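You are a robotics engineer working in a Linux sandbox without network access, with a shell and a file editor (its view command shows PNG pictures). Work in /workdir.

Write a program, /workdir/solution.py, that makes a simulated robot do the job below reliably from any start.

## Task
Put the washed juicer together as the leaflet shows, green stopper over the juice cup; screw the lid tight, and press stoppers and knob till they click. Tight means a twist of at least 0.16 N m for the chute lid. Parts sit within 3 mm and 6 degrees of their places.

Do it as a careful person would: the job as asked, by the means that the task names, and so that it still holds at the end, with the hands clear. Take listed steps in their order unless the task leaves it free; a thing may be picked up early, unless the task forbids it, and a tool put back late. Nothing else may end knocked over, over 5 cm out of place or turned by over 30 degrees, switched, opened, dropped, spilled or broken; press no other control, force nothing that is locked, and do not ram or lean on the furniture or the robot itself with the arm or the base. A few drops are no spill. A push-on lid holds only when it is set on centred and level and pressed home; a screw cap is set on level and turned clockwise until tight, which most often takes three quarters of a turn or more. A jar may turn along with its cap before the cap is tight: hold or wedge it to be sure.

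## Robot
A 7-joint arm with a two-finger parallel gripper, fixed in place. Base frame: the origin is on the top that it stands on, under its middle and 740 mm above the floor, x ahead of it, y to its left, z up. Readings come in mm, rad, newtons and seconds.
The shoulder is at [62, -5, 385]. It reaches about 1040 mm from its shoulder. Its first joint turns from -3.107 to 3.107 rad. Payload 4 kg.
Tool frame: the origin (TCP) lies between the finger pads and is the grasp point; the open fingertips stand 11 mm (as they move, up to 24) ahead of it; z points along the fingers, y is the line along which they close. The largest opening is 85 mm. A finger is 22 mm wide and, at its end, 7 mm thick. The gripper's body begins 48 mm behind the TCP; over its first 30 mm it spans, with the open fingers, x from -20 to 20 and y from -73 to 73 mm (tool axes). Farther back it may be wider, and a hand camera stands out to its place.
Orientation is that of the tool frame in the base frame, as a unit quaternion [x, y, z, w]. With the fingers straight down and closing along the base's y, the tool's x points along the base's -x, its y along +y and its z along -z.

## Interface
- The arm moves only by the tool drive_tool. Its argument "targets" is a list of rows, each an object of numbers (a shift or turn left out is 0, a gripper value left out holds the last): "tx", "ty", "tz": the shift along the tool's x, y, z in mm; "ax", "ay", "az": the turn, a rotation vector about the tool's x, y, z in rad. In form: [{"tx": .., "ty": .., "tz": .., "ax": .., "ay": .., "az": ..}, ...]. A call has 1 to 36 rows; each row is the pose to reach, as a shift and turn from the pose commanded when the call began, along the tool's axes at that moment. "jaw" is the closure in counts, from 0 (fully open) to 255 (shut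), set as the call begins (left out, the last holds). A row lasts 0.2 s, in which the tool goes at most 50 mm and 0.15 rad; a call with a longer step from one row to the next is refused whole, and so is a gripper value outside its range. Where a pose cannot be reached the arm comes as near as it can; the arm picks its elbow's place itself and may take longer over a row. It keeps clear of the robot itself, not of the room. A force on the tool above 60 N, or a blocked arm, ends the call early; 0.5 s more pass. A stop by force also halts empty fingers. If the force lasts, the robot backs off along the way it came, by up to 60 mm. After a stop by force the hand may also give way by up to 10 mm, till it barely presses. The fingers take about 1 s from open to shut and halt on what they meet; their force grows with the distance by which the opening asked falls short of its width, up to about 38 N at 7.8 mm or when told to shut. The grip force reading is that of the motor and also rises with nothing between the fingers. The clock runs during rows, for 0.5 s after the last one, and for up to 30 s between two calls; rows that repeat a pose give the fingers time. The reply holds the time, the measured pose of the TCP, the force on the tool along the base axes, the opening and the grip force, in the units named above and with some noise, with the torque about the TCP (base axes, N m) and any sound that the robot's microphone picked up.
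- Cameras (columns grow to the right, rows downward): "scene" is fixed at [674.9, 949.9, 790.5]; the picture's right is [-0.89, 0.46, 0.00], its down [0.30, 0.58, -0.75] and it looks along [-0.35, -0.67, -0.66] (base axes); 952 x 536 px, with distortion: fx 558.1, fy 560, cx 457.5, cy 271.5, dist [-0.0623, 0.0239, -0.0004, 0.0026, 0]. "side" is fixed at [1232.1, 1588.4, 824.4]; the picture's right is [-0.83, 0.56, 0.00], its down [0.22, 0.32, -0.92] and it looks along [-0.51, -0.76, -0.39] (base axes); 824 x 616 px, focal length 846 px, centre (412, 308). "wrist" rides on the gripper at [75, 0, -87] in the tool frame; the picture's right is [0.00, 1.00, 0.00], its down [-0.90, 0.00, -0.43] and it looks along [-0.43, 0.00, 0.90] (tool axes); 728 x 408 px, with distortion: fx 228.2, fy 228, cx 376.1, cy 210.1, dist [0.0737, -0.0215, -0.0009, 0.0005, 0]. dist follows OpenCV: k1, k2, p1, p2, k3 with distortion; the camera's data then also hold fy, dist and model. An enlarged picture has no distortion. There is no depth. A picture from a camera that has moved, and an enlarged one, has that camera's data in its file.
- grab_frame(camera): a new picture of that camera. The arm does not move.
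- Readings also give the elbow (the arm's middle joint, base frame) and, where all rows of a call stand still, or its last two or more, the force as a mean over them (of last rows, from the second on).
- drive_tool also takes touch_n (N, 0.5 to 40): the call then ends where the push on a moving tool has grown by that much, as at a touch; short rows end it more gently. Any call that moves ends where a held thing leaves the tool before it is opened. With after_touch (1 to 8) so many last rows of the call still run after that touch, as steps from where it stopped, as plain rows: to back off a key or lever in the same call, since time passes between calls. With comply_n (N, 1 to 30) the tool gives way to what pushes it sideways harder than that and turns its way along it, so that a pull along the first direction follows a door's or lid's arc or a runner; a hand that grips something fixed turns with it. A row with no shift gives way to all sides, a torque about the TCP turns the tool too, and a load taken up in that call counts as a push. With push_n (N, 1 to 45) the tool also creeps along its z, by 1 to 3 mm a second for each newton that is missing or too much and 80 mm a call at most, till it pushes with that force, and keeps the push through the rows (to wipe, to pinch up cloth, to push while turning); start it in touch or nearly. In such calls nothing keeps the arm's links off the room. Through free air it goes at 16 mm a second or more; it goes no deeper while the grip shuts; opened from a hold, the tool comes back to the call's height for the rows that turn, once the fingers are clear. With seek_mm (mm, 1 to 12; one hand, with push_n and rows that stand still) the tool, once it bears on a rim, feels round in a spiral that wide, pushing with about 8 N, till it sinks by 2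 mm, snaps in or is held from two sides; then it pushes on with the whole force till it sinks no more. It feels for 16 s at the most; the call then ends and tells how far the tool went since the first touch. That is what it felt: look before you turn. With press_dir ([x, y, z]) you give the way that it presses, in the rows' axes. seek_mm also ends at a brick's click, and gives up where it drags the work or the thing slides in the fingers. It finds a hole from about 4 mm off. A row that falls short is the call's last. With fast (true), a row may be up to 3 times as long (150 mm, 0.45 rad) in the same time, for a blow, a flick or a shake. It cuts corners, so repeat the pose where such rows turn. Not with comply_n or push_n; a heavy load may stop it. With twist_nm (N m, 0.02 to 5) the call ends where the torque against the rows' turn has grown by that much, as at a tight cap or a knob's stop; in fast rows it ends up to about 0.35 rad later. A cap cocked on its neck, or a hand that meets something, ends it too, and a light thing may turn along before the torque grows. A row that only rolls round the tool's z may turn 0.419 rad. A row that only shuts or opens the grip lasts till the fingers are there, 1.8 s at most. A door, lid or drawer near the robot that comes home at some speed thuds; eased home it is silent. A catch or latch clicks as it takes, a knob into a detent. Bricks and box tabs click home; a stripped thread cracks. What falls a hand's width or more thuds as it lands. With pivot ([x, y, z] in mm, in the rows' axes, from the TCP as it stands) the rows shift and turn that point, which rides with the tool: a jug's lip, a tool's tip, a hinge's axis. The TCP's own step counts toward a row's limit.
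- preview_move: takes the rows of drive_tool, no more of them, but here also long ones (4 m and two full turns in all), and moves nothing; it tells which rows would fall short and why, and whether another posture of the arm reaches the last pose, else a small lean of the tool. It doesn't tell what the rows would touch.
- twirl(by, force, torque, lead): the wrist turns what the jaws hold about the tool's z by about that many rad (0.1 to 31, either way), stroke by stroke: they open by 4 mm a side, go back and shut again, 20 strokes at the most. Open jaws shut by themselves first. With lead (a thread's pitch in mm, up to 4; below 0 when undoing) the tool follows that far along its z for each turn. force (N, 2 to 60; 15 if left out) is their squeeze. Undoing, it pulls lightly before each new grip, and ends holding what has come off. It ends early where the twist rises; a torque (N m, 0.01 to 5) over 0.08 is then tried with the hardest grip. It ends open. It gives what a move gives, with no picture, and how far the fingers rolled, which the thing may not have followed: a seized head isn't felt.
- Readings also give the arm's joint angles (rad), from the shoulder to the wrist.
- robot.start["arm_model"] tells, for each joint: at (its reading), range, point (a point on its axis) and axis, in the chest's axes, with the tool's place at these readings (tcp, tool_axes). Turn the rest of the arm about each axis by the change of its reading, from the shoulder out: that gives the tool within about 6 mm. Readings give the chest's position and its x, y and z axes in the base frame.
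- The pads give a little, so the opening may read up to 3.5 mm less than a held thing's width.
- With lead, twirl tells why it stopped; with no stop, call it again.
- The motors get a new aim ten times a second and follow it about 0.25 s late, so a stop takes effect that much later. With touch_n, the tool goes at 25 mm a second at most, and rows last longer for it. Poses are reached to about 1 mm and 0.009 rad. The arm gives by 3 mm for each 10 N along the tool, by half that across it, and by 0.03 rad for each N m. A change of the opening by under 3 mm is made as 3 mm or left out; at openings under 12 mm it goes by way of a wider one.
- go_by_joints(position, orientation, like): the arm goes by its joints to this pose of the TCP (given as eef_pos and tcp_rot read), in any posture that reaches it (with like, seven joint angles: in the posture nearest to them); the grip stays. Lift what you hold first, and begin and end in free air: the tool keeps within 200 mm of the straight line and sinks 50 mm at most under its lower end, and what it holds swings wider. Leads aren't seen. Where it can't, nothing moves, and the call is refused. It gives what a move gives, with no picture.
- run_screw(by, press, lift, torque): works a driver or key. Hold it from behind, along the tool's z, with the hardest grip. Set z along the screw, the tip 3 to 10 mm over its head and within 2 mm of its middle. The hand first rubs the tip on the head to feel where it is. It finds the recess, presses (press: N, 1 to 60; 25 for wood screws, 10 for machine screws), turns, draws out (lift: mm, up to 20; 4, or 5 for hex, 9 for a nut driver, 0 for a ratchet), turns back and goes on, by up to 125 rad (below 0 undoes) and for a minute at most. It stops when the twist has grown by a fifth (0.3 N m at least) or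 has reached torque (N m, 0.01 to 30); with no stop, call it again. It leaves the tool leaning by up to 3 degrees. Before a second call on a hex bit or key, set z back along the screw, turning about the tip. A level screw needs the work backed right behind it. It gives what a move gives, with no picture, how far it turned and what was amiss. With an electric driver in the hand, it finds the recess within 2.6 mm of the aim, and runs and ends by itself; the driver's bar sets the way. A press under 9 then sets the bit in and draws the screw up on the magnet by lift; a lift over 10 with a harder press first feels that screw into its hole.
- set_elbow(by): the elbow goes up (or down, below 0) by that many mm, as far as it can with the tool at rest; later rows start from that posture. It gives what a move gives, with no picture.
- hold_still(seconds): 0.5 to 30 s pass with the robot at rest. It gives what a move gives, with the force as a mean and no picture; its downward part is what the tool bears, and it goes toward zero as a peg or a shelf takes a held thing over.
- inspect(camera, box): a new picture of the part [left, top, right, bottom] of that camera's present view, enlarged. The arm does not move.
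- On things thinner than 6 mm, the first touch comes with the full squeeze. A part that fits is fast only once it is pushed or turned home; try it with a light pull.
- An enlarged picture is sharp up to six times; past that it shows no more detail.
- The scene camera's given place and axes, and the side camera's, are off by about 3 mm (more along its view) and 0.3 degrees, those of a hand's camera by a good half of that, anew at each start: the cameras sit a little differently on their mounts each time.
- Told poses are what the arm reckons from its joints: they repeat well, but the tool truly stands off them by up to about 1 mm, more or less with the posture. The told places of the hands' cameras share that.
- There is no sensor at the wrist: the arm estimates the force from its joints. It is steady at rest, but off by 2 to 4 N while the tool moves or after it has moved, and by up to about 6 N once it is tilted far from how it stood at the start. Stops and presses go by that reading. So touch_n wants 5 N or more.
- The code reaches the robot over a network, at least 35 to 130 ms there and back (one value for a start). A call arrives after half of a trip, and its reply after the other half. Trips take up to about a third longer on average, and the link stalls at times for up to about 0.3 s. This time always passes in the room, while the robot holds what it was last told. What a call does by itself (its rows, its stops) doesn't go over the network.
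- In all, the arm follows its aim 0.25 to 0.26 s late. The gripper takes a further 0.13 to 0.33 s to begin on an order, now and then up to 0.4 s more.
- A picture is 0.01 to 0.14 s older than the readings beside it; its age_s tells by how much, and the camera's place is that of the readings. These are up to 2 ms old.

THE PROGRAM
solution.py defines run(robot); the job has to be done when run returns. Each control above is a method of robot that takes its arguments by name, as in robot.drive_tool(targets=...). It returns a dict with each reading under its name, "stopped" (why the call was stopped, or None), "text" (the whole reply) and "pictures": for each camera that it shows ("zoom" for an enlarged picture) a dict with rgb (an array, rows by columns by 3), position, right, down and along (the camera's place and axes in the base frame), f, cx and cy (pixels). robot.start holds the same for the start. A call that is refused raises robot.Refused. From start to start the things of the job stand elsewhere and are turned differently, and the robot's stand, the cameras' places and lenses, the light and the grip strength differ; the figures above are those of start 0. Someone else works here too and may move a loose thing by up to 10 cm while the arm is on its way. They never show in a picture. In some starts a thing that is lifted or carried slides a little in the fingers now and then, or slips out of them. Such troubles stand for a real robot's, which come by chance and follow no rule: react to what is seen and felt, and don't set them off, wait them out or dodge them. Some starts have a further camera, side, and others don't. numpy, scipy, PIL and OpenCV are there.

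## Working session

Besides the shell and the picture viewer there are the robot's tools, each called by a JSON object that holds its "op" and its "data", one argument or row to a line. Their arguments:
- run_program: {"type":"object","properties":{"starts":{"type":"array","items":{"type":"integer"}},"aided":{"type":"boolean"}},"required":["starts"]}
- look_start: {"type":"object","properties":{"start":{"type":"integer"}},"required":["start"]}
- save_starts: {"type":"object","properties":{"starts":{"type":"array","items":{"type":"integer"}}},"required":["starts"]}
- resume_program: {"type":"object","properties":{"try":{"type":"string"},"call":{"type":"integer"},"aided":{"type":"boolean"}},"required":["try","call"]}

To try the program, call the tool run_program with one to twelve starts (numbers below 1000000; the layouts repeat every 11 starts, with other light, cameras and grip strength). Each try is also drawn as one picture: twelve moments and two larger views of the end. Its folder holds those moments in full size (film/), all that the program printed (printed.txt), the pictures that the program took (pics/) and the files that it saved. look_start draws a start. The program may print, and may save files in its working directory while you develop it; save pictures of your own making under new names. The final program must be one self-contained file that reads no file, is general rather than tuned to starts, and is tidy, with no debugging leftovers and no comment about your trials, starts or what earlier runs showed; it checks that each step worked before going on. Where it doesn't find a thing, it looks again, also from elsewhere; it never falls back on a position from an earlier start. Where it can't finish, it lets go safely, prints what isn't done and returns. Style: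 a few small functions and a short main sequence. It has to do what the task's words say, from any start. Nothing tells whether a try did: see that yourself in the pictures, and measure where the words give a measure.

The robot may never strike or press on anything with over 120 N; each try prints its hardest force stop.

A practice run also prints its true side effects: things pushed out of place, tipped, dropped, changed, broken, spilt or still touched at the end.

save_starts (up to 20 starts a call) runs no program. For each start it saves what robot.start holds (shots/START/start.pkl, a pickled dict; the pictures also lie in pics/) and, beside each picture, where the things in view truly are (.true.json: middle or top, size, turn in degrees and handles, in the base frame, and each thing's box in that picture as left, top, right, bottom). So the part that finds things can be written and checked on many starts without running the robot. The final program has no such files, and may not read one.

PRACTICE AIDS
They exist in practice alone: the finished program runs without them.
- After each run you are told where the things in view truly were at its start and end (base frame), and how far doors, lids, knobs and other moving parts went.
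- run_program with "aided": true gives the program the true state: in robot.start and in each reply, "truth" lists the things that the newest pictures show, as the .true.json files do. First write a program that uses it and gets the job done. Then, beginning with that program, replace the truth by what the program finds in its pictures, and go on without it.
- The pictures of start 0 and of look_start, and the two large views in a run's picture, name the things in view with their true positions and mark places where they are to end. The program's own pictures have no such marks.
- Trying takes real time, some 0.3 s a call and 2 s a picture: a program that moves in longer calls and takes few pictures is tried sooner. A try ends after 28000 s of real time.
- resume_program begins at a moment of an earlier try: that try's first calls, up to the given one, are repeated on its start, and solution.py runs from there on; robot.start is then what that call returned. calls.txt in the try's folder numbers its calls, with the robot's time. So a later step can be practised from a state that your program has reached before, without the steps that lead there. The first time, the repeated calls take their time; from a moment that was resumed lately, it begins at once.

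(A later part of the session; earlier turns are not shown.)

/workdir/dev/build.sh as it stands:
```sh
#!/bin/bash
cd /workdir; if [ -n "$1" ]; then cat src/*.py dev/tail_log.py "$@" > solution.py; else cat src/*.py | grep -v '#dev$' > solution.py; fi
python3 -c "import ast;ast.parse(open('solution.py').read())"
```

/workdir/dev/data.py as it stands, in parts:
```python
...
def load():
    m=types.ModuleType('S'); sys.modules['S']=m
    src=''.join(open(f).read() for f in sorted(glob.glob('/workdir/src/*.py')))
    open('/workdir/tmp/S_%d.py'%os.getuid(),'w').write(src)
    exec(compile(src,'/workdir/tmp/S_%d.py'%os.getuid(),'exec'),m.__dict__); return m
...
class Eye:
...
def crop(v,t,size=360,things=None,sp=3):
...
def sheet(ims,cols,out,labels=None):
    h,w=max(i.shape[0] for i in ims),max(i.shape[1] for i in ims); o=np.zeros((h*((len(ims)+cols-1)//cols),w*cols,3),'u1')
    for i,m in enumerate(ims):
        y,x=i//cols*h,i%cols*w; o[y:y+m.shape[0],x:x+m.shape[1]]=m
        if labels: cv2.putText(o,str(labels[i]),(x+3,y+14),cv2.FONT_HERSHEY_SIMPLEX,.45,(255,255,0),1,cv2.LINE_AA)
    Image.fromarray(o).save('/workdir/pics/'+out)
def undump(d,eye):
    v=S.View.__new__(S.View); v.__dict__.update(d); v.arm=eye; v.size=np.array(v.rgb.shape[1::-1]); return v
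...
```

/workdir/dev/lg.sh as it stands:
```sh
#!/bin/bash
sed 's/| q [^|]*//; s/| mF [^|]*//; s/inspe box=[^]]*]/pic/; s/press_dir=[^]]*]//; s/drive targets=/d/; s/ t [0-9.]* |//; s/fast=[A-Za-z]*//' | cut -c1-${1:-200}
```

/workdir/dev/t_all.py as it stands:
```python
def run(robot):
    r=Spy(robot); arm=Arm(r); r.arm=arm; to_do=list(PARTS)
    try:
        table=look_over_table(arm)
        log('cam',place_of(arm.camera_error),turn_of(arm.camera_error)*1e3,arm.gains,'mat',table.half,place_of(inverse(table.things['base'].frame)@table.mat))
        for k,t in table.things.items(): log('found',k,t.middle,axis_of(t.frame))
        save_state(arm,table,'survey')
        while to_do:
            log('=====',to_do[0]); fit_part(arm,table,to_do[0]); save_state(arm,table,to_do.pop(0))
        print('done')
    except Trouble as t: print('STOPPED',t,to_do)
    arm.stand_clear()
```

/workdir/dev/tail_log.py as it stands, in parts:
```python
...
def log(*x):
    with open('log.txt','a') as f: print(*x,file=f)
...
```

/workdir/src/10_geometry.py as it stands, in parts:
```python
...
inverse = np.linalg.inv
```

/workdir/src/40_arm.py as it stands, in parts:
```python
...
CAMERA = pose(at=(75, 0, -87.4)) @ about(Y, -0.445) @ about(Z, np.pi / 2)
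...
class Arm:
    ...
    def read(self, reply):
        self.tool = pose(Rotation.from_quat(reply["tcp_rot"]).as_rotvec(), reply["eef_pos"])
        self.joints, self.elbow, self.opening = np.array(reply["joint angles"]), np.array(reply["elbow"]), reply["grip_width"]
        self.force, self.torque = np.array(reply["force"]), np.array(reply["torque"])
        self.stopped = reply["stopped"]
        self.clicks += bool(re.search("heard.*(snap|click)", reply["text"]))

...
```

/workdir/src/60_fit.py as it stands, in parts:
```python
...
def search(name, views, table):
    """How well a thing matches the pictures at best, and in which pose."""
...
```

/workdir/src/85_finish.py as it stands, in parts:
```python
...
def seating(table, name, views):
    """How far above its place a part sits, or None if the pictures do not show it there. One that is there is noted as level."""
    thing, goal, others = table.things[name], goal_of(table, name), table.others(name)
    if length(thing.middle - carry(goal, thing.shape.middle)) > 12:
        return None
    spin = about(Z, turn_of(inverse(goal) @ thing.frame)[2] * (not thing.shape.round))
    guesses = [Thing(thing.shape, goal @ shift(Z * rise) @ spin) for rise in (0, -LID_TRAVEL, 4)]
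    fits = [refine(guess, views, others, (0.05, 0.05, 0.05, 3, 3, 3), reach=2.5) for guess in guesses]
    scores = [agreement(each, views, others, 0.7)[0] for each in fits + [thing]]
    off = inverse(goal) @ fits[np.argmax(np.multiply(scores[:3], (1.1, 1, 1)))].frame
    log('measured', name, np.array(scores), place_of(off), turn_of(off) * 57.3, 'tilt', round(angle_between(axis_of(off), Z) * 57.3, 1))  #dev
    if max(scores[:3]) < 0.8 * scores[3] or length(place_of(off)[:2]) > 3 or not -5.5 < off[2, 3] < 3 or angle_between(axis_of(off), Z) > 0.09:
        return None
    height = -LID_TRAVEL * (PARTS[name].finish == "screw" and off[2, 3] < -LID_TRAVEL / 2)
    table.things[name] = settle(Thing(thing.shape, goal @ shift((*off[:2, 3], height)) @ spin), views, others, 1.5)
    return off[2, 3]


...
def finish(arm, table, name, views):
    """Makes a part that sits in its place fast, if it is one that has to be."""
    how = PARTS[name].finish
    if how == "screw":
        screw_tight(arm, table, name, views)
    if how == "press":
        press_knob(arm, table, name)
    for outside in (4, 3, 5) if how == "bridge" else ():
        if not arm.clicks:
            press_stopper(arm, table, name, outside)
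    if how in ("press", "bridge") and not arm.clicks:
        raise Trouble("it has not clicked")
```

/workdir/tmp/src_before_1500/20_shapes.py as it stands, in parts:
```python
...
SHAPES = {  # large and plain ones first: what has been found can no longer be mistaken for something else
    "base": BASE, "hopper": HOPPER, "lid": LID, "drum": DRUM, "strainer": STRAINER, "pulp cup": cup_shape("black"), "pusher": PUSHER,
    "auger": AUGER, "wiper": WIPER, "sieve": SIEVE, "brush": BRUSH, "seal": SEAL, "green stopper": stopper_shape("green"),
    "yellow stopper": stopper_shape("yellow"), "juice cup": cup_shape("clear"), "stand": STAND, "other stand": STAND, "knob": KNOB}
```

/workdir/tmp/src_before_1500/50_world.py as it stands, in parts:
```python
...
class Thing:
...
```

{"op": "resume_program", "data": {
  "try": "009_start15",
  "call": 259,
  "aided": true
}}

```text
start 15: the program ran to its end; ended at 430 s after 32 calls; force stops 0; side effects: none; picture: runs/020_start15/film.png
truly, at the start (base frame, mm): clear juice cup middle [575.0, 73.0, 55.0], turned 66.0 degrees; black pulp cup middle [219.0, -510.0, 55.0], turned -56.0 degrees; green froth sieve middle [727.0, 224.0, 25.0], turned 56.0 degrees; juicer drum middle [57.0, -272.0, 40.0], turned -133.0 degrees; orange shaft seal middle [656.0, -118.0, 11.0], turned 45.0 degrees; grey wiper frame middle [100.0, -417.0, 45.0], turned -130.0 degrees; mesh strainer middle [225.0, -358.0, 52.0], turned 62.0 degrees; brown auger middle [598.0, -47.0, 48.0], turned 148.0 degrees; red hopper middle [602.0, 240.0, 32.0], turned 132.0 degrees; black pusher middle [655.0, 8.0, 59.0], turned -154.0 degrees; mesh brush middle [731.0, 106.0, 61.0], turned 45.0 degrees; green juice stopper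 middle [312.0, -377.0, 21.0], turned 175.0 degrees; yellow pulp stopper middle [354.0, -253.0, 21.0], turned -110.0 degrees; chute lid middle [477.0, 158.0, 68.0], turned 133.0 degrees; speed knob middle [503.0, -225.0, 22.0], turned 11.0 degrees; juicer motor base middle [353.0, -74.0, 88.0], turned 45.0 degrees
truly, at the end (base frame, mm): clear juice cup middle [424.0, -4.0, 63.0], turned 113.0 degrees; black pulp cup middle [282.0, -146.0, 63.0], turned -68.0 degrees; green froth sieve middle [422.0, -4.0, 100.0], turned -135.0 degrees; juicer drum middle [352.0, -75.0, 155.0], turned 46.0 degrees; orange shaft seal middle [656.0, -118.0, 11.0], turned 45.0 degrees; grey wiper frame middle [101.0, -417.0, 45.0], turned -130.0 degrees; mesh strainer middle [225.0, -358.0, 52.0], turned 62.0 degrees; brown auger middle [598.0, -47.0, 48.0], turned 148.0 degrees; red hopper middle [602.0, 240.0, 32.0], turned 132.0 degrees; black pusher middle [656.0, 8.0, 59.0], turned -154.0 degrees; mesh brush middle [197.0, -59.0, 22.0], turned 5.0 degrees; green juice stopper middle [311.0, -375.0, 21.0], turned 125.0 degrees; yellow pulp stopper middle [296.0, -133.0, 163.0], turned -72.0 degrees; chute lid middle [477.0, 158.0, 68.0], turned 133.0 degrees; speed knob middle [400.0, 51.0, 32.0], turned 56.0 degrees; juicer motor base middle [353.0, -74.0, 88.0], turned 45.0 degrees
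```

```bash
cd /workdir; grep -v 'previ' runs/020_start15/log.txt | dev/lg.sh 170 | tail -32
```

```text
#4 pic  TRUE [296.0, -134.0, 164.0] tilt 0 yaw -74.0
#6 d13  p [298.4, -99.2, 297.7] | F [-1.7, 1.8, -0.7] | T [-0.32, -0.26, 0.25] | w 0.0 | gf 22.8 | 
#7 pic  TRUE [296.0, -134.0, 164.0] tilt 0 yaw -74.0
study yellow stopper [0.62] [ 295.75 -134.48  163.7 ] [ 0. -0.  1.]
measured yellow stopper [0.6  0.58 0.41 0.6 ] [-1.46 -2.03 -0.21] [-0.   -0.16  0.  ] tilt 0.2
SEAT -0.2072505121870165
OUTSIDE 6.5
#9 d12  jaw=0 p [330.7, -129.1, 221.9] | F [-0.7, 0.9, -0.1] | T [-0.23, -0.06, 0.13] | w 85.1 | gf 0.1 | 
#10 d1 jaw=0 p [330.8, -129.0, 222.0] | F [-0.6, 0.9, -0.1] | T [-0.24, -0.05, 0.13] | w 85.1 | gf 0.0 | 
#11 pic  TRUE [296.0, -134.0, 164.0] tilt 0 yaw -74.0
aim yellow stopper [ 0.16 -0.15 -0.02]
#12 d3 p [330.2, -128.5, 194.4] | F [0.1, 0.8, 0.1] | T [-0.27, 0.01, 0.06] | w 85.1 | gf 0.1 | 
#13 d3 p [330.4, -128.0, 191.7] | F [-0.5, 1.7, 0.8] | T [-0.38, -0.07, 0.06] | w 85.1 | gf 0.1 | 
#14 d3 p [330.7, -128.1, 189.9] | F [-1.1, 1.2, 1.8] | T [-0.21, -0.12, 0.11] | w 85.1 | gf 0.4 | 
#15 d3 p [331.2, -128.2, 189.5] | F [-1.4, 1.7, 7.9] | T [-0.21, -0.1, 0.12] | w 85.7 | gf 0.9 | 
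#16 d3 p [331.8, -128.7, 189.1] | F [-0.9, 1.8, 12.5] | T [-0.18, -0.11, 0.12] | w 85.7 | gf 1.5 | 
#17 d3 p [330.8, -128.4, 188.9] | F [0.8, 0.6, 17.1] | T [-0.1, -0.13, 0.11] | w 85.7 | gf 1.0 | 
#18 d3 p [330.7, -128.6, 188.7] | F [0.1, 1.0, 22.6] | T [-0.13, -0.12, 0.08] | w 86.0 | gf 1.4 | 
#19 d3 p [331.1, -128.9, 188.4] | F [-1.0, 1.0, 30.0] | T [-0.11, -0.08, 0.07] | w 86.0 | gf 2.1 | 
#20 d3 p [330.7, -128.6, 188.3] | F [-1.6, -0.2, 35.0] | T [-0.12, -0.11, 0.05] | w 86.0 | gf 1.7 | 
#21 d3 p [330.7, -128.5, 188.1] | F [-2.1, -0.6, 40.0] | T [-0.1, -0.15, 0.07] | w 86.0 | gf 2.2 | 
#22 d3 p [331.4, -129.1, 187.8] | F [-2.6, -0.4, 46.8] | T [-0.07, -0.24, 0.06] | w 86.0 | gf 1.3 | heard snap | 
pressed yellow stopper 1 [-2.6 -0.4 46.8] [ 0.85 -0.83 -3.78]
#23 d5 p [330.6, -127.8, 194.3] | F [-0.1, 0.3, -1.6] | T [-0.19, 0.02, 0.04] | w 85.1 | gf 0.1 | 
#24 d2 p [330.3, -128.7, 239.0] | F [-1.0, 3.1, -0.4] | T [-0.56, -0.11, -0.01] | w 85.1 | gf 0.0 | 
#26 d10  p [287.1, -86.0, 293.5] | F [0.3, 1.5, -1.3] | T [-0.26, -0.13, 0.12] | w 85.1 | gf 0.1 | 
#27 pic  TRUE [296.0, -133.0, 163.0] tilt 0 yaw -72.0
#29 d13  p [275.7, -155.9, 297.9] | F [-0.7, 1.4, -0.4] | T [-0.32, 0.02, -0.19] | w 85.1 | gf 0.0 | 
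#30 pic  TRUE [296.0, -133.0, 163.0] tilt 0 yaw -72.0
study yellow stopper [0.66] [ 295.44 -133.68  162.31] [-0.  0.  1.]
measured yellow stopper [0.64 0.64 0.4  0.64] [-1.15 -1.2  -1.41] [ 0.01 -0.08  0.  ] tilt 0.1
SEAT -1.4059473083875105
```

```bash
cd /workdir; sed -i 's/length(place_of(off)\[:2\]) > 3 or/length(place_of(off)[:2]) > 4 or/; s/for outside in (4, 3, 5)/for outside in (4.5, 3.5, 5.5)/' src/85_finish.py; dev/build.sh dev/t_all.py
(for i in $(seq 1 12); do sleep 120; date; top -b -n1 | head -12 | tail -6 | cut -c1-90; done > tmp/top.txt 2>&1 &)
```

```text
(no output)
```

{"op": "run_program", "data": {
  "starts": [33,34,42,43],
  "aided": true
}}

```text
start 33: the program ran to its end; ended at 1103 s after 738 calls; force stops 0; side effects: none; picture: runs/021_start33/film.png
truly, at the start (base frame, mm): clear juice cup middle [421.0, 72.0, 55.0], turned -2.0 degrees; black pulp cup middle [520.0, -215.0, 55.0], turned 103.0 degrees; green froth sieve middle [525.0, 506.0, 27.0], turned 40.0 degrees; juicer drum middle [198.0, -204.0, 40.0], turned -97.0 degrees; orange shaft seal middle [491.0, 4.0, 22.0], turned -166.0 degrees; grey wiper frame middle [412.0, -236.0, 45.0], turned 8.0 degrees; mesh strainer middle [452.0, -70.0, 52.0], turned 101.0 degrees; brown auger middle [523.0, 290.0, 48.0], turned -133.0 degrees; red hopper middle [218.0, 476.0, 32.0], turned -143.0 degrees; black pusher middle [391.0, 594.0, 19.0], turned -161.0 degrees; mesh brush middle [442.0, 492.0, 61.0], turned 90.0 degrees; green juice stopper middle [378.0, -128.0, 21.0], turned 99.0 degrees; yellow pulp stopper middle [425.0, 136.0, 21.0], turned -162.0 degrees; chute lid middle [237.0, 327.0, 68.0], turned 90.0 degrees; speed knob middle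 [552.0, -45.0, 13.0], turned 96.0 degrees; juicer motor base middle [302.0, 97.0, 88.0], turned 90.0 degrees
truly, at the end (base frame, mm): clear juice cup middle [303.0, 197.0, 63.0], turned 58.0 degrees; black pulp cup middle [302.0, -3.0, 63.0], turned 88.0 degrees; green froth sieve middle [302.0, 198.0, 100.0], turned 131.0 degrees; juicer drum middle [302.0, 96.0, 155.0], turned 90.0 degrees; orange shaft seal middle [301.0, 97.0, 137.0], turned -150.0 degrees; grey wiper frame middle [301.0, 96.0, 164.0], turned -36.0 degrees; mesh strainer middle [301.0, 96.0, 171.0], turned -154.0 degrees; brown auger middle [302.0, 96.0, 183.0], turned -28.0 degrees; red hopper middle [302.0, 95.0, 275.0], turned 172.0 degrees; black pusher middle [302.0, 95.0, 271.0], turned -56.0 degrees; mesh brush middle [247.0, -25.0, 69.0], turned 90.0 degrees; green juice stopper middle [301.0, 177.0, 163.0], turned 76.0 degrees; yellow pulp stopper middle [302.0, 15.0, 163.0], turned -11.0 degrees; chute lid middle [302.0, 96.0, 226.0], turned 0.0 degrees; speed knob middle [247.0, 219.0, 32.0], turned -12.0 degrees; juicer motor base middle [302.0, 97.0, 88.0], turned 90.0 degrees
done

start 34: the program ran to its end; ended at 523 s after 386 calls; force stops 0; side effects: none; picture: runs/021_start34/film.png
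truly, at the start (base frame, mm): clear juice cup middle [553.0, -313.0, 55.0], turned -45.0 degrees; black pulp cup middle [-226.0, -491.0, 29.0], turned -81.0 degrees; green froth sieve middle [758.0, -403.0, 23.0], turned -84.0 degrees; juicer drum middle [69.0, -238.0, 40.0], turned -83.0 degrees; orange shaft seal middle [339.0, -363.0, 22.0], turned 92.0 degrees; grey wiper frame middle [-96.0, -335.0, 45.0], turned 164.0 degrees; mesh strainer middle [4.0, -472.0, 52.0], turned -89.0 degrees; brown auger middle [448.0, -429.0, 48.0], turned 30.0 degrees; red hopper middle [710.0, -157.0, 32.0], turned -86.0 degrees; black pusher middle [538.0, -435.0, 59.0], turned -176.0 degrees; mesh brush middle [692.0, -392.0, 61.0], turned 0.0 degrees; green juice stopper middle [284.0, -452.0, 21.0], turned 152.0 degrees; yellow pulp stopper middle [165.0, -450.0, 21.0], turned 19.0 degrees; chute lid middle [536.0, -135.0, 68.0], turned -113.0 degrees; speed knob middle [89.0, -386.0, 22.0], turned -46.0 degrees; juicer motor base middle [297.0, -252.0, 88.0], turned 0.0 degrees
truly, at the end (base frame, mm): clear juice cup middle [397.0, -252.0, 63.0], turned -30.0 degrees; black pulp cup middle [-226.0, -491.0, 29.0], turned -81.0 degrees; green froth sieve middle [758.0, -403.0, 23.0], turned -83.0 degrees; juicer drum middle [69.0, -238.0, 40.0], turned -83.0 degrees; orange shaft seal middle [339.0, -363.0, 22.0], turned 92.0 degrees; grey wiper frame middle [-96.0, -335.0, 45.0], turned 164.0 degrees; mesh strainer middle [4.0, -472.0, 52.0], turned -89.0 degrees; brown auger middle [448.0, -429.0, 48.0], turned 30.0 degrees; red hopper middle [710.0, -157.0, 32.0], turned -86.0 degrees; black pusher middle [538.0, -435.0, 59.0], turned -176.0 degrees; mesh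 brush middle [175.0, -198.0, 69.0], turned -177.0 degrees; green juice stopper middle [282.0, -451.0, 21.0], turned 162.0 degrees; yellow pulp stopper middle [166.0, -449.0, 21.0], turned 26.0 degrees; chute lid middle [536.0, -135.0, 68.0], turned -113.0 degrees; speed knob middle [419.0, -197.0, 32.0], turned -122.0 degrees
knob: the green stopper had moved
knob: the green stopper had moved
pulp cup: the arm does not get there
pulp cup: the arm does not get there
pulp cup: the arm does not get there
pulp cup: the arm does not get there
pulp cup: the arm does not get there
pulp cup: the arm does not get there
pulp cup: the arm does not get there
pulp cup: the arm does not get there
pulp cup: the arm does not get there
STOPPED the pulp cup does not go into its place ['pulp cup', 'sieve', 'drum', 'yellow stopper', 'green stopper', 'seal', 'wiper', 'strainer', 'auger', 'lid', 'hopper', 'pusher']

start 42: the program ran to its end; ended at 1015 s after 647 calls; force stops 1, the hardest at 60 N; side effects: none; picture: runs/021_start42/film.png
truly, at the start (base frame, mm): clear juice cup middle [569.0, 305.0, 55.0], turned 179.0 degrees; black pulp cup middle [408.0, -236.0, 55.0], turned -51.0 degrees; green froth sieve middle [400.0, 598.0, 27.0], turned 146.0 degrees; juicer drum middle [268.0, -138.0, 40.0], turned -90.0 degrees; orange shaft seal middle [561.0, 116.0, 22.0], turned 82.0 degrees; grey wiper frame middle [552.0, 18.0, 45.0], turned 134.0 degrees; mesh strainer middle [569.0, -275.0, 47.0], turned 26.0 degrees; brown auger middle [575.0, 635.0, 48.0], turned 159.0 degrees; red hopper middle [254.0, 580.0, 32.0], turned 58.0 degrees; black pusher middle [548.0, 476.0, 59.0], turned -35.0 degrees; mesh brush middle [492.0, 592.0, 61.0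], turned 90.0 degrees; green juice stopper middle [533.0, -184.0, 21.0], turned -161.0 degrees; yellow pulp stopper middle [569.0, 365.0, 21.0], turned -110.0 degrees; chute lid middle [287.0, 427.0, 68.0], turned 90.0 degrees; speed knob middle [393.0, 491.0, 22.0], turned 134.0 degrees; juicer motor base middle [352.0, 197.0, 88.0], turned 90.0 degrees
truly, at the end (base frame, mm): clear juice cup middle [569.0, 305.0, 55.0], turned 179.0 degrees; black pulp cup middle [408.0, -236.0, 55.0], turned -51.0 degrees; green froth sieve middle [400.0, 598.0, 27.0], turned 146.0 degrees; juicer drum middle [268.0, -138.0, 40.0], turned -90.0 degrees; orange shaft seal middle [561.0, 116.0, 22.0], turned 82.0 degrees; grey wiper frame middle [552.0, 18.0, 45.0], turned 134.0 degrees; mesh strainer middle [569.0, -275.0, 47.0], turned 26.0 degrees; brown auger middle [575.0, 635.0, 48.0], turned 159.0 degrees; red hopper middle [254.0, 580.0, 32.0], turned 58.0 degrees; black pusher middle [548.0, 476.0, 59.0], turned -35.0 degrees; mesh brush middle [297.0, 75.0, 69.0], turned -174.0 degrees; green juice stopper middle [533.0, -184.0, 21.0], turned -161.0 degrees; yellow pulp stopper middle [569.0, 365.0, 21.0], turned -110.0 degrees; chute lid middle [287.0, 427.0, 68.0], turned 90.0 degrees; speed knob middle [297.0, 319.0, 32.0], turned -75.0 degrees
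knob: it does not go in
knob: it does not go in
knob: it does not go in
brush: it does not go in
brush: it does not go in
brush: I can't find the brush
STOPPED I can't find the brush ['brush', 'juice cup', 'pulp cup', 'sieve', 'drum', 'yellow stopper', 'green stopper', 'seal', 'wiper', 'strainer', 'auger', 'lid', 'hopper', 'pusher']

start 43: the program ran to its end; ended at 1303 s after 889 calls; force stops 1, the hardest at 60 N; side effects: none; picture: runs/021_start43/film.png
truly, at the start (base frame, mm): clear juice cup middle [583.0, -154.0, 55.0], turned -44.0 degrees; black pulp cup middle [443.0, -292.0, 55.0], turned 124.0 degrees; green froth sieve middle [696.0, 177.0, 27.0], turned 96.0 degrees; juicer drum middle [98.0, -244.0, 40.0], turned 45.0 degrees; orange shaft seal middle [396.0, -382.0, 11.0], turned -135.0 degrees; grey wiper frame middle [125.0, -408.0, 45.0], turned -123.0 degrees; mesh strainer middle [256.0, -471.0, 52.0], turned 40.0 degrees; brown auger middle [601.0, -7.0, 48.0], turned -156.0 degrees; red hopper middle [566.0, 279.0, 32.0], turned 179.0 degrees; black pusher middle [862.0, 119.0, 19.0], turned -48.0 degrees; mesh brush middle [731.0, 106.0, 61.0], turned 45.0 degrees; green juice stopper middle [300.0, -343.0, 21.0], turned 57.0 degrees; yellow pulp stopper middle [697.0, -4.0, 21.0], turned 167.0 degrees; chute lid middle [503.0, 84.0, 68.0], turned 134.0 degrees; speed knob middle [491.0, -245.0, 22.0], turned -88.0 degrees; juicer motor base middle [353.0, -74.0, 88.0], turned 45.0 degrees
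truly, at the end (base frame, mm): clear juice cup middle [424.0, -4.0, 63.0], turned 16.0 degrees; black pulp cup middle [282.0, -145.0, 63.0], turned 76.0 degrees; green froth sieve middle [425.0, -4.0, 100.0], turned 81.0 degrees; juicer drum middle [352.0, -75.0, 155.0], turned 44.0 degrees; orange shaft seal middle [353.0, -74.0, 137.0], turned 59.0 degrees; grey wiper frame middle [352.0, -76.0, 164.0], turned -74.0 degrees; mesh strainer middle [352.0, -75.0, 171.0], turned -47.0 degrees; brown auger middle [353.0, -74.0, 183.0], turned -109.0 degrees; red hopper middle [352.0, -75.0, 275.0], turned 151.0 degrees; black pusher middle [352.0, -75.0, 271.0], turned -63.0 degrees; mesh brush middle [228.0, -122.0, 69.0], turned 60.0 degrees; green juice stopper middle [410.0, -18.0, 163.0], turned 45.0 degrees; yellow pulp stopper middle [294.0, -131.0, 163.0], turned -51.0 degrees; chute lid middle [352.0, -75.0, 226.0], turned -48.0 degrees; speed knob middle [400.0, 51.0, 32.0], turned -15.0 degrees; juicer motor base middle [353.0, -74.0, 88.0], turned 45.0 degrees
knob: the knob had moved
drum: stopped in row 3: the force on the tool passed its limit at 60 N (the readings are from after the stop); the commanded pose is now the measured one
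hopper: stopped in row 14: the arm was blocked (upper arm on something outside); the commanded pose is now the measured one
done
```

```bash
cd /workdir; ls runs | tail -5; head -24 tmp/top.txt; for s in 33 34 42 43; do echo == $s; grep '^STATE\|^cam\|^TROUBLE' runs/021_start$s/log.txt | cut -c1-140 | tr '\n' ';' | cut -c1-1300; echo; done
```

```text
020_start15
021_start33
021_start34
021_start42
021_start43
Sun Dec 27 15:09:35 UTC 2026
  PID USER      PR  NI    VIRT    RES    SHR S  %CPU  %MEM     TIME+ COMMAND
 4838 agent     20   0  718984 327604  58200 S  34.0   8.0   0:16.05 python3.13
    1 root      10 -10   72852  17784  10132 S   9.7   0.4   1:34.89 process_a+
 4835 agent     20   0   18928  15276   8744 S   4.9   0.4   0:00.86 python3.13
 4852 agent     20   0    8484   5576   3316 R   4.9   0.1   0:00.01 top
    2 root      20   0       0      0      0 S   0.0   0.0   0:00.01 kthreadd
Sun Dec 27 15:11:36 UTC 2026
  PID USER      PR  NI    VIRT    RES    SHR S  %CPU  %MEM     TIME+ COMMAND
 4827 agent     20   0  739348 316844  59592 R  49.4   7.8   1:08.87 python3.13
 4838 agent     20   0  746656 324328  59772 R  44.9   7.9   1:17.65 python3.13
 4843 agent     20   0  746640 324304  59788 R  44.9   7.9   1:13.84 python3.13
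 4846 agent     20   0  744572 322072  59584 R  44.9   7.9   1:06.30 python3.13
    1 root      10 -10   72296  17228  10132 S   0.0   0.4   1:35.67 process_a+
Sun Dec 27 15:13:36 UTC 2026
  PID USER      PR  NI    VIRT    RES    SHR S  %CPU  %MEM     TIME+ COMMAND
 4838 agent     20   0  705028 282784  59832 R  77.8   6.9   2:24.79 python3.13
 4840 agent     20   0   18928  15296   8744 S   8.6   0.4   0:01.30 python3.13
 4827 agent     20   0  731948 309476  59652 S   4.3   7.6   1:37.75 python3.13
 4846 agent     20   0  741968 319556  59644 S   4.3   7.8   2:09.95 python3.13
    1 root      10 -10   72848  17796  10132 S   0.0   0.4   1:36.61 process_a+
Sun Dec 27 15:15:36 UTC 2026
  PID USER      PR  NI    VIRT    RES    SHR S  %CPU  %MEM     TIME+ COMMAND
    1 root      10 -10   72832  17768  10132 S   0.0   0.4   1:37.84 process_a+
== 33
cam [-0.63 -1.15 -0.59] [ 1.73 -2.02 -3.84] [0.8  0.85 0.91] mat [449.92 179.12] [ -0.79 -50.26 -12.  ];STATE survey call 43 cpu 102;STATE knob call 116 cpu 111;STATE brush call 152 cpu 121;STATE juice cup call 189 cpu 129;STATE pulp cup call 225 cpu 135;STATE sieve call 265 cpu 148;STATE drum call 306 cpu 159;STATE yellow stopper call 370 cpu 169;STATE green stopper call 465 cpu 186;STATE seal call 502 cpu 195;STATE wiper call 539 cpu 207;STATE strainer call 573 cpu 219;STATE auger call 607 cpu 227;STATE lid call 658 cpu 240;STATE hopper call 695 cpu 248;STATE pusher call 737 cpu 255;

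== 34
cam [ 0.84 -2.28  1.07] [ 0.18 -1.07  0.37] [0.9  0.92 0.94] mat [450.04 179.21] [ -0.57 -49.99 -12.  ];STATE survey call 47 cpu 81;TROUBLE knob: the green stopper had moved;TROUBLE knob: the green stopper had moved;STATE knob call 164 cpu 115;STATE brush call 211 cpu 122;STATE juice cup call 253 cpu 129;TROUBLE pulp cup: the arm does not get there;TROUBLE pulp cup: the arm does not get there;TROUBLE pulp cup: the arm does not get there;TROUBLE pulp cup: the arm does not get there;TROUBLE pulp cup: the arm does not get there;TROUBLE pulp cup: the arm does not get there;TROUBLE pulp cup: the arm does not get there;TROUBLE pulp cup: the arm does not get there;TROUBLE pulp cup: the arm does not get there;

== 42
cam [ 0.59 -1.03  2.01] [-1.06  3.08  0.06] [0.98 1.03 1.05] mat [450.03 179.21] [ -1.19 -50.36 -12.  ];STATE survey call 42 cpu 143;TROUBLE knob: it does not go in;TROUBLE knob: it does not go in;TROUBLE knob: it does not go in;STATE knob call 282 cpu 178;TROUBLE brush: it does not go in;TROUBLE brush: it does not go in;TROUBLE brush: I can't find the brush;

== 43
cam [1.02 0.13 2.17] [ 0.52 -0.56  2.01] [1.34 1.4  1.51] mat [450.85 179.05] [ -0.7  -49.82 -12.  ];STATE survey call 47 cpu 128;TROUBLE knob: the knob had moved;STATE knob call 181 cpu 206;STATE brush call 219 cpu 215;STATE juice cup call 254 cpu 222;STATE pulp cup call 292 cpu 230;STATE sieve call 329 cpu 243;TROUBLE drum: stopped in row 3: the force on the tool passed its limit at 60 N (the readings are from after the stop); the commanded pose is;STATE drum call 383 cpu 255;STATE yellow stopper call 441 cpu 264;STATE green stopper call 519 cpu 273;STATE seal call 607 cpu 299;STATE wiper call 644 cpu 309;STATE strainer call 678 cpu 319;STATE auger call 712 cpu 328;STATE lid call 766 cpu 341;TROUBLE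 hopper: stopped in row 14: the arm was blocked (upper arm on something outside); the commanded pose is now the measured one;STATE hopper call 817 cpu 348;STATE pusher call 888 cpu 362;
```

View /workdir/runs/021_start33/film.png

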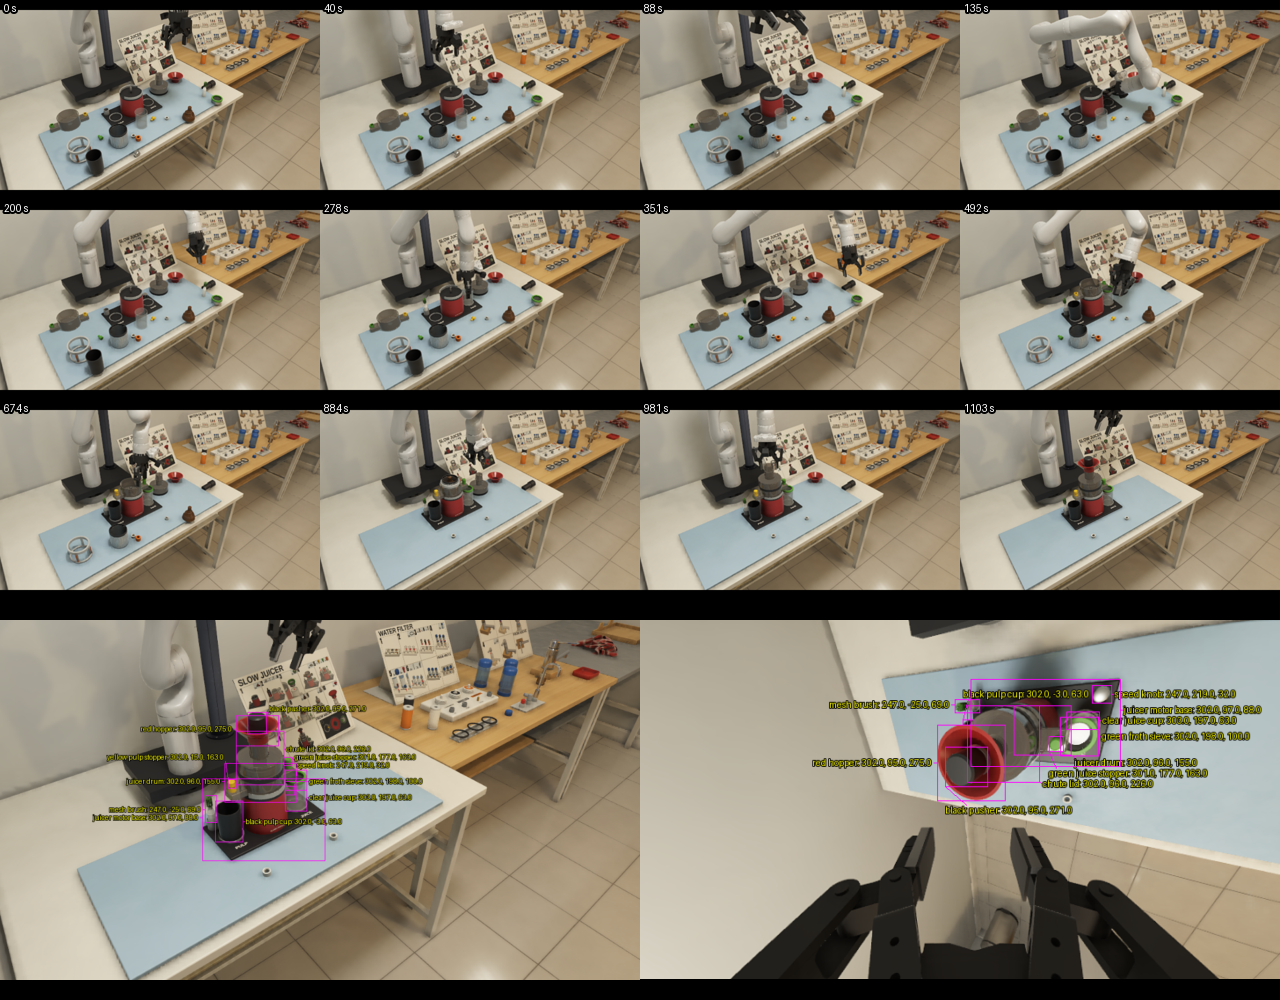

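```bash
cd /workdir
awk '/^===== knob/,/^TROUBLE/' runs/021_start42/log.txt | grep -v previ | dev/lg.sh 190 | head -48
```

```text
===== knob
#44 d7  p [410.8, 471.7, 156.8] | F [-1.2, 2.0, 0.1] | T [-0.17, -0.18, -0.12] | w 85.1 | gf 0.1 | 
#45 pic  TRUE [393.0, 491.0, 22.0] tilt 0 yaw 134.0
#47 d14  p [356.5, 497.2, 160.7] | F [1.2, 0.4, 0.3] | T [0.03, 0.11, -0.11] | w 85.1 | gf 0.1 | 
#48 d2  p [356.2, 496.7, 155.3] | F [0.2, -1.4, 2.2] | T [0.27, 0.25, 0.07] | w 85.1 | gf 0.1 | 
#49 pic  TRUE [393.0, 491.0, 22.0] tilt 0 yaw 134.0
study knob [0.52] [393.03 492.46  21.02] [0.05 0.01 1.  ]
plan knob [(5.9, True)]
#51 d11  jaw=136 p [397.6, 494.3, 152.0] | F [-1.5, 0.8, 2.0] | T [-0.12, -0.28, -0.03] | w 40.3 | gf 0.1 | 
#52 d2  p [395.6, 493.6, 99.6] | F [0.8, 0.9, 1.7] | T [-0.09, 0.01, -0.05] | w 40.3 | gf 0.1 | 
#53 pic  TRUE [393.0, 491.0, 22.0] tilt 0 yaw 134.0
doubtful [] []
#54 pic  TRUE [393.0, 491.0, 22.0] tilt 0 yaw 134.0
before knob 0.55 0.59 [0. 1. 0.] [393.03 492.46  21.02] [0.05 0.01 1.  ]
#55 d5 p [395.6, 493.4, 100.5] | F [-1.0, 0.7, 1.6] | T [-0.07, -0.19, -0.1] | w 40.3 | gf 0.1 | 
#56 d2 p [394.9, 492.5, 100.7] | F [-0.7, 0.5, 1.1] | T [0.02, -0.06, -0.14] | w 40.3 | gf 0.0 | 
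#57 d2 p [395.6, 493.3, 99.7] | F [0.5, 0.4, 1.6] | T [-0.06, 0.03, -0.17] | w 40.3 | gf 0.1 | 
#58 d4 touch_n=9 p [392.7, 493.6, 39.8] | F [1.2, 1.6, 3.2] | T [-0.2, 0.28, 0.07] | w 40.3 | gf 0.0 | 
#59 d2 p [393.6, 492.8, 39.9] | F [-0.4, 1.8, 1.7] | T [-0.2, -0.06, 0.04] | w 40.3 | gf 0.1 | 
#60 d2 p [393.4, 493.7, 40.3] | F [0.9, 1.4, 1.6] | T [-0.15, 0.03, -0.07] | w 40.3 | gf 0.1 | 
#61 d1 jaw=201 p [393.5, 493.8, 40.4] | F [0.9, 1.5, 1.8] | T [-0.15, 0.03, -0.07] | w 25.6 | gf 26.3 | 
#62 pic  TRUE [393.0, 493.0, 22.0] tilt 0 yaw 133.0 true-believed in tool [ 0.06  0.68 -1.13] tilt 1.6
held knob correction [ 0.07 -1.74 -0.06]
#63 d3  p [393.3, 493.6, 90.0] | F [-0.1, 1.0, 0.3] | T [-0.13, -0.1, -0.16] | w 25.6 | gf 26.5 | 
#65 d10  p [296.5, 318.8, 170.6] | F [0.8, 0.0, 0.2] | T [-0.05, 0.05, -0.12] | w 25.6 | gf 25.6 | 
#66 d5  p [296.5, 321.7, 90.8] | F [1.4, -0.2, 1.7] | T [0.0, 0.1, -0.02] | w 25.6 | gf 26.5 | 
#67 pic  TRUE [297.0, 321.0, 72.0] tilt 2 yaw 114.0 true-believed in tool [ 0.69  0.47 -0.69] tilt 0.1
aim base [ 0.47 -0.03 -0.02]
#68 pic  TRUE [296.0, 321.0, 72.0] tilt 2 yaw 114.0 true-believed in tool [-0.27  0.73 -0.68] tilt 0.1
load knob 0.25 0.25 moved [ 2.25  0.09 -4.76] [-0.01 14.29 -0.  ]
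kept load_01
#69 d5 p [297.4, 320.0, 65.1] | F [-1.7, 1.7, 5.2] | T [-0.1, -0.35, 0.12] | w 25.6 | gf 26.5 | 
#70 d2 p [297.7, 319.3, 65.0] | F [0.3, 2.2, 2.9] | T [-0.26, -0.14, -0.06] | w 25.6 | gf 26.0 | 
#71 d2 p [297.5, 319.5, 64.8] | F [-0.3, 1.2, 4.7] | T [-0.27, -0.16, -0.07] | w 25.6 | gf 26.0 | 
#72 d7 touch_n=7 p [296.1, 320.4, 61.8] | F [-0.3, 0.3, 2.0] | T [-0.01, -0.14, -0.04] | w 25.3 | gf 25.0 | stopped in row 3 TOUCH | 
down off [-1.06  0.41 16.44]
#73 d7 touch_n=10 p [296.6, 320.6, 61.5] | F [-0.2, 1.2, 1.8] | T [-0.12, -0.06, -0.02] | w 25.3 | gf 25.6 | stopped in row 4 TOUCH | 
sank off [-0.56  0.61 16.14]
#74 d7 touch_n=10 p [296.2, 319.7, 61.0] | F [-1.3, 1.8, 0.6] | T [-0.25, -0.14, 0.08] | w 25.3 | gf 25.4 | stopped in row 4 TOUCH | 
sank off [-0.96 -0.29 15.64]
#75 d4 push_n=8 seek_mm=4  p [301.2, 318.6, 54.9] | F [0.4, 1.6, 1.6] | T [-0.38, -0.09, 0.02] | w 25.3 | gf 24.6 | the tool went since the first touch [5.1, -1.1, -6.2] | stopped in row 4 i
sought off [ 4.04 -1.39  9.54]
#76 d5 touch_n=10 p [301.2, 318.6, 54.8] | F [0.0, 1.9, 1.1] | T [-0.38, -0.09, 0.02] | w 25.3 | gf 24.4 | stopped in row 3 TOUCH | 
sank off [ 4.04 -1.39  9.44]
#77 d3  p [300.8, 318.2, 104.9] | F [0.5, 0.4, -0.6] | T [0.01, 0.14, -0.28] | w 25.3 | gf 25.2 | 
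#79 d9  p [394.1, 492.7, 166.7] | F [-0.9, 2.0, 1.1] | T [-0.19, -0.34, 0.09] | w 25.3 | gf 25.2 | 
#80 d5  p [394.8, 494.1, 65.0] | F [-0.9, 1.1, 0.1] | T [-0.15, -0.32, 0.05] | w 25.3 | gf 25.0 | 
#81 pic  TRUE [387.0, 492.0, 50.0] tilt 19 yaw 134.0 true-believed in tool [-6.46 -0.22  2.13] tilt 2.5
```

```bash
cd /workdir; cat > dev/loads.py <<'E'
import re,sys,numpy as np
np.set_printoptions(suppress=True,precision=1,linewidth=200)
for run in sys.argv[1:]:
    L=open(run+'/log.txt').read().split('\n'); last=None; first=None; corr=None
    for i,l in enumerate(L):
        m=re.search(r'tilt (\S+) yaw \S+ true-believed in tool \[(.*?)\] tilt (\S+)',l)
        if m: last=(np.array(m[2].split(),float),float(m[1]),float(m[3]))
        if l.startswith('held'):
            c=np.array(re.search(r'\[(.*?)\]',l)[1].split(),float); c[1]=0; first=last; corr=c; last=None
        if l.startswith('load '):
            m=re.match(r'load (.*?) ([\d.]+) ([\d.]+) moved \[(.*?)\] \[(.*?)\]',l); mv=np.array(m[4].split(),float); tn=np.array(m[5].split(),float)
            nxt=[x for x in L[i:i+14] if x.startswith('down off')]; sk=sum(x.startswith(('sank','sought')) for x in L[i:i+18])
            if first is None or last is None: print(run[-2:],m[1],'no truth',mv,tn[1]); continue
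            d=last[0]+corr-first[0]
            flag='SLID ' if np.linalg.norm(d)>2 else ''; flag+='SAYS ' if np.linalg.norm(mv)>1.4 or abs(tn[1])>3 else ''; flag+='SHORT' if sk else ''
            print(run[-2:],L[i+1][-2:],f'{m[1][:9]:9}',m[2],m[3],'err',last[0],'tilt',round(last[1]-last[2]),'says',mv[[0,2]],round(tn[1]),nxt[0][9:] if nxt else '',flag)
E
python3 dev/loads.py runs/021_start{33,34,42,43}
```

```text
33 01 knob      0.33 0.51 err [ 0.1 -0.7 -1.4] tilt 1 says [-0.  0.] 0 [-0.09 -0.26  1.26] 
33 02 brush     0.17 0.21 err [ 0.4  0.7 -1.5] tilt 0 says [-0.   2.8] -2 [-0.65  0.37 -2.52] SAYS 
33 03 juice cup 0.43 0.38 err [ 1.2  0.6 -0.2] tilt 0 says [0. 0.] 0 [ 0.47 -0.27  0.04] 
33 04 pulp cup  0.59 0.58 err [ 1.1 -0.3 -0.1] tilt 0 says [ 0.1 -0.1] 0 [ 0.96 -0.06 -0.27] 
33 05 sieve     0.58 0.59 err [-0.8 -0.6 -1.1] tilt 0 says [-0.   0.2] 0 [-0.78  0.57  0.03] 
33 06 drum      0.63 0.55 err [-0.1 -0.3 -0.6] tilt 0 says [-0.2 -0.1] 0 [-0.   -0.2  -0.67] 
33 07 yellow st 0.43 0.37 err [ 0.6  0.4 -0.8] tilt 1 says [-0.  0.] 0 [-0.09  0.11  0.6 ] 
33 08 green sto 0.29 0.38 err [-0.5  0.1 -0. ] tilt -1 says [-0.  0.] 0 [ 0.36 -0.02  1.4 ] 
33 09 green sto 0.51 0.39 err [ 1.1  0.5 -1.1] tilt 0 says [-0.  0.] 0 [0.14 0.42 1.91] 
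33 10 seal      0.38 0.34 err [ 0.8  0.5 -0.3] tilt 0 says [-0.   0.2] 0 [-0.12  0.46  0.5 ] 
33 11 wiper     0.49 0.49 err [ 0.3 -0.5 -0.8] tilt 0 says [0.1 0.1] 0 [0.75 0.19 0.07] 
33 12 strainer  0.65 0.59 err [-0.   0.2 -0.6] tilt 0 says [-0.1  0.1] 0 [ 0.17 -0.28  0.07] 
33 13 auger     0.47 0.54 err [-0.3  0.4 -0.2] tilt 0 says [ 0.1 -0.1] 0 [ 0.46 -0.22 -1.04] 
33 14 lid       0.52 0.54 err [ 0.2 -0.5 -0.2] tilt 0 says [-0.1  0.1] 0 [ 0.08  0.19 -0.23] 
33 15 hopper    0.55 0.53 err [-0.7 -0.1 -1.7] tilt 1 says [-0.3  0.9] 1 [-0.41  0.24 -1.64] 
33 16 pusher    0.5 0.51 err [-0.6  0.1 -0.8] tilt 0 says [0. 0.] 0 [-0.5  -0.25 -2.41] 
34 01 knob      0.44 0.42 err [-1.4  0.6 -0.9] tilt 0 says [ 0.1 -0.1] 0 [-0.21 -0.49 14.34] SHORT
34 02 brush     0.31 0.3 err [ 0.6 -0.7 -1.1] tilt 0 says [ 0.  -0.1] 0 [ 0.25  0.49 -0.19] 
34 03 juice cup 0.63 0.46 err [-1.3  0.1 -0.5] tilt 0 says [ 0.  -0.1] 0 [-0.06  0.1   0.25] 
42 01 knob      0.25 0.25 err [-0.3  0.7 -0.7] tilt 2 says [ 2.2 -4.8] 14 [-1.06  0.41 16.44] SAYS SHORT
42 02 knob      0.31 0.26 err [-6.5 -0.2  2.1] tilt 16 says [-11.9   5.3] 15 [-3.98 -2.98  5.45] SLID SAYS SHORT
42 03 knob      0.27 0.26 err [-0.5  0.5 -0.4] tilt 1 says [ 0.4 -2. ] 14 [-0.56  0.04 18.33] SAYS SHORT
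42 04 knob      0.33 0.31 err [-5.2  0.1 -0.8] tilt 17 says [-12.6   5.7] 7 [ 0.21  0.04 -2.95] SLID SAYS 
42 05 knob      0.17 0.2 err [-0.4 -0.1 -0. ] tilt 1 says [ 2.1 -4. ] 14 [-1.16 -0.49 16.47] SAYS SHORT
42 06 knob      0.18 0.2 err [-5.8 -0.4 -2. ] tilt 43 says [13.1 -7.1] 6 [0.34 0.17 9.86] SLID SAYS SHORT
42 07 knob      0.16 0.27 err [-0.1  0.2 -0.6] tilt 0 says [ 1.2 -3. ] 14 [ 0.21 -0.12 18.09] SAYS SHORT
42 08 brush     0.11 0.22 err [ 1.7  0.5 -1.9] tilt 1 says [-7.4  6.5] 7 [-0.13 -0.06 22.73] SAYS SHORT
42 09 brush     0.2 0.23 err [  7.4  -0.  -11.4] tilt 1 says [-10.6  -3.4] -1 [ 0.4   0.19 -3.39] SLID SAYS 
42 10 brush     0.12 0.18 err [ 1.2 -0.  -2. ] tilt 0 says [3.  4.2] -7 [ 0.24  0.06 23.01] SAYS SHORT
42 11 brush     0.12 0.21 err [-2.3 -0.7 -4.5] tilt 9 says [5.8 1.6] -8 [-2.12 -3.11  0.4 ] SLID SAYS 
42 12 brush     0.16 0.17 err [-1.5  0.2 -2.3] tilt 0 says [-7.2 11. ] -7 [ 0.46 -0.49 -4.75] SAYS 
42 13 brush     0.27 0.19 err [-0.2 -0.3 -1.9] tilt 4 says [ 0.1 -0.3] 0 [-0.19 -0.78  0.12] 
43 01 knob      0.42 0.42 err [ 0.   1.  -0.9] tilt 1 says [ 0.1 -0.1] 0 [-0.04  0.42  1.51] 
43 02 brush     0.22 0.31 err [-0.8  0.7 -0.6] tilt 0 says [-2.  3.] 0 [-0.34  1.05 -3.16] SAYS 
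43 03 juice cup 0.55 0.38 err [-0.3  0.3 -0.5] tilt 0 says [ 0.2 -0.1] 0 [0.09 0.02 0.15] 
43 04 pulp cup  0.54 0.61 err [-0.3  0.6  0.1] tilt 0 says [ 0.1 -0.1] 0 [-0.45 -0.28 -0.21] 
43 05 sieve     0.56 0.57 err [-0.1 -0.  -0.7] tilt 0 says [ 0.  -0.1] 0 [-0.31 -0.1   0.31] 
43 06 drum      0.55 0.51 err [-0.1  0.  -1.3] tilt 0 says [-0.2  0.1] 1 [ 0.32 -0.32 -1.66] 
43 07 yellow st 0.29 0.33 err [-1.   0.2 -0.8] tilt 0 says [ 0. -0.] 0 [-0.14 -0.03  1.27] 
43 08 green sto 0.36 0.5 err [0.5 0.2 0.6] tilt 1 says [0.  0.1] 0 [ 0.59 -0.05  1.04] 
43 09 seal      0.21 0.38 err [ 0.1 -0.5 -1.2] tilt 180 says [0.1 0. ] 0 [ 0.14 -0.36 -0.76] 
43 10 seal      0.32 0.39 err [ 0.3  0.9 -0.9] tilt 180 says [-0.1  0.1] 0 [0.55 0.11 0.83] 
43 11 wiper     0.53 0.48 err [ 1.  -0.2 -0.9] tilt 0 says [ 0.  -0.1] 0 [-0.3  -0.09 -0.66] 
43 12 strainer  0.6 0.6 err [ 1.4  0.5 -1.4] tilt 0 says [ 0.  -0.1] 0 [-0.79  0.28 -0.95] SLID 
43 13 auger     0.49 0.46 err [-1.2 -0.1 -1.6] tilt 1 says [ 0.1 -0. ] 0 [ 0.16 -0.63 -2.12] 
43 14 lid       0.61 0.57 err [ 0.1  0.2 -1.3] tilt 0 says [-0.3 -0.2] 0 [ 0.2   0.64 -1.03] 
43 15 hopper    0.6 0.58 err [-0.2  0.6 -0.5] tilt 1 says [ 0.  -0.1] 0 [-0.48 -0.81 -1.02] 
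43 16 pusher    0.47 0.59 err [-1.1  0.7  0.1] tilt 0 says [-0.1  0.2] 0 [-0.18 -0.17 -0.71] 
43 17 pusher    0.58 0.54 err [-0.6  0.5 -1. ] tilt 0 says [-0.1 -0.1] 1 [-0.25  0.37 -2.82] 
```

```bash
cd /workdir; export OMP_NUM_THREADS=1 OPENBLAS_NUM_THREADS=1; cat > dev/q4.py <<'E'
from data import *
from S import *
def pair(f):
    d=pickle.load(open(f,'rb')); eye=Eye(); eye.camera_error=d['error']; eye.gains=d['gains']
    return d['name'],Thing(SHAPES[d['name']],d['load']),undump(d['first'],eye),undump(d['now'],eye)
if __name__=='__main__':
    ims=[];lab=[]
    for a in sys.argv[1:]:
        s,n=a.split('/'); name,load,v0,v1=pair(glob.glob(f'/workdir/runs/{s[:3]}_start{s[4:]}/load_{n}.pkl')[0])
        for v in (v0,v1):
            t=Thing(load.shape,v.told@inverse(CAMERA)@load.frame); ims.append(crop(v,t,370,[])); lab.append(a+name)
    sheet(ims,4,'a.png',lab)
E
cd dev; python3 q4.py 021_42/01 021_42/08 021_33/02 021_43/08 021_34/01 021_43/09
```

```text
(no output)
```

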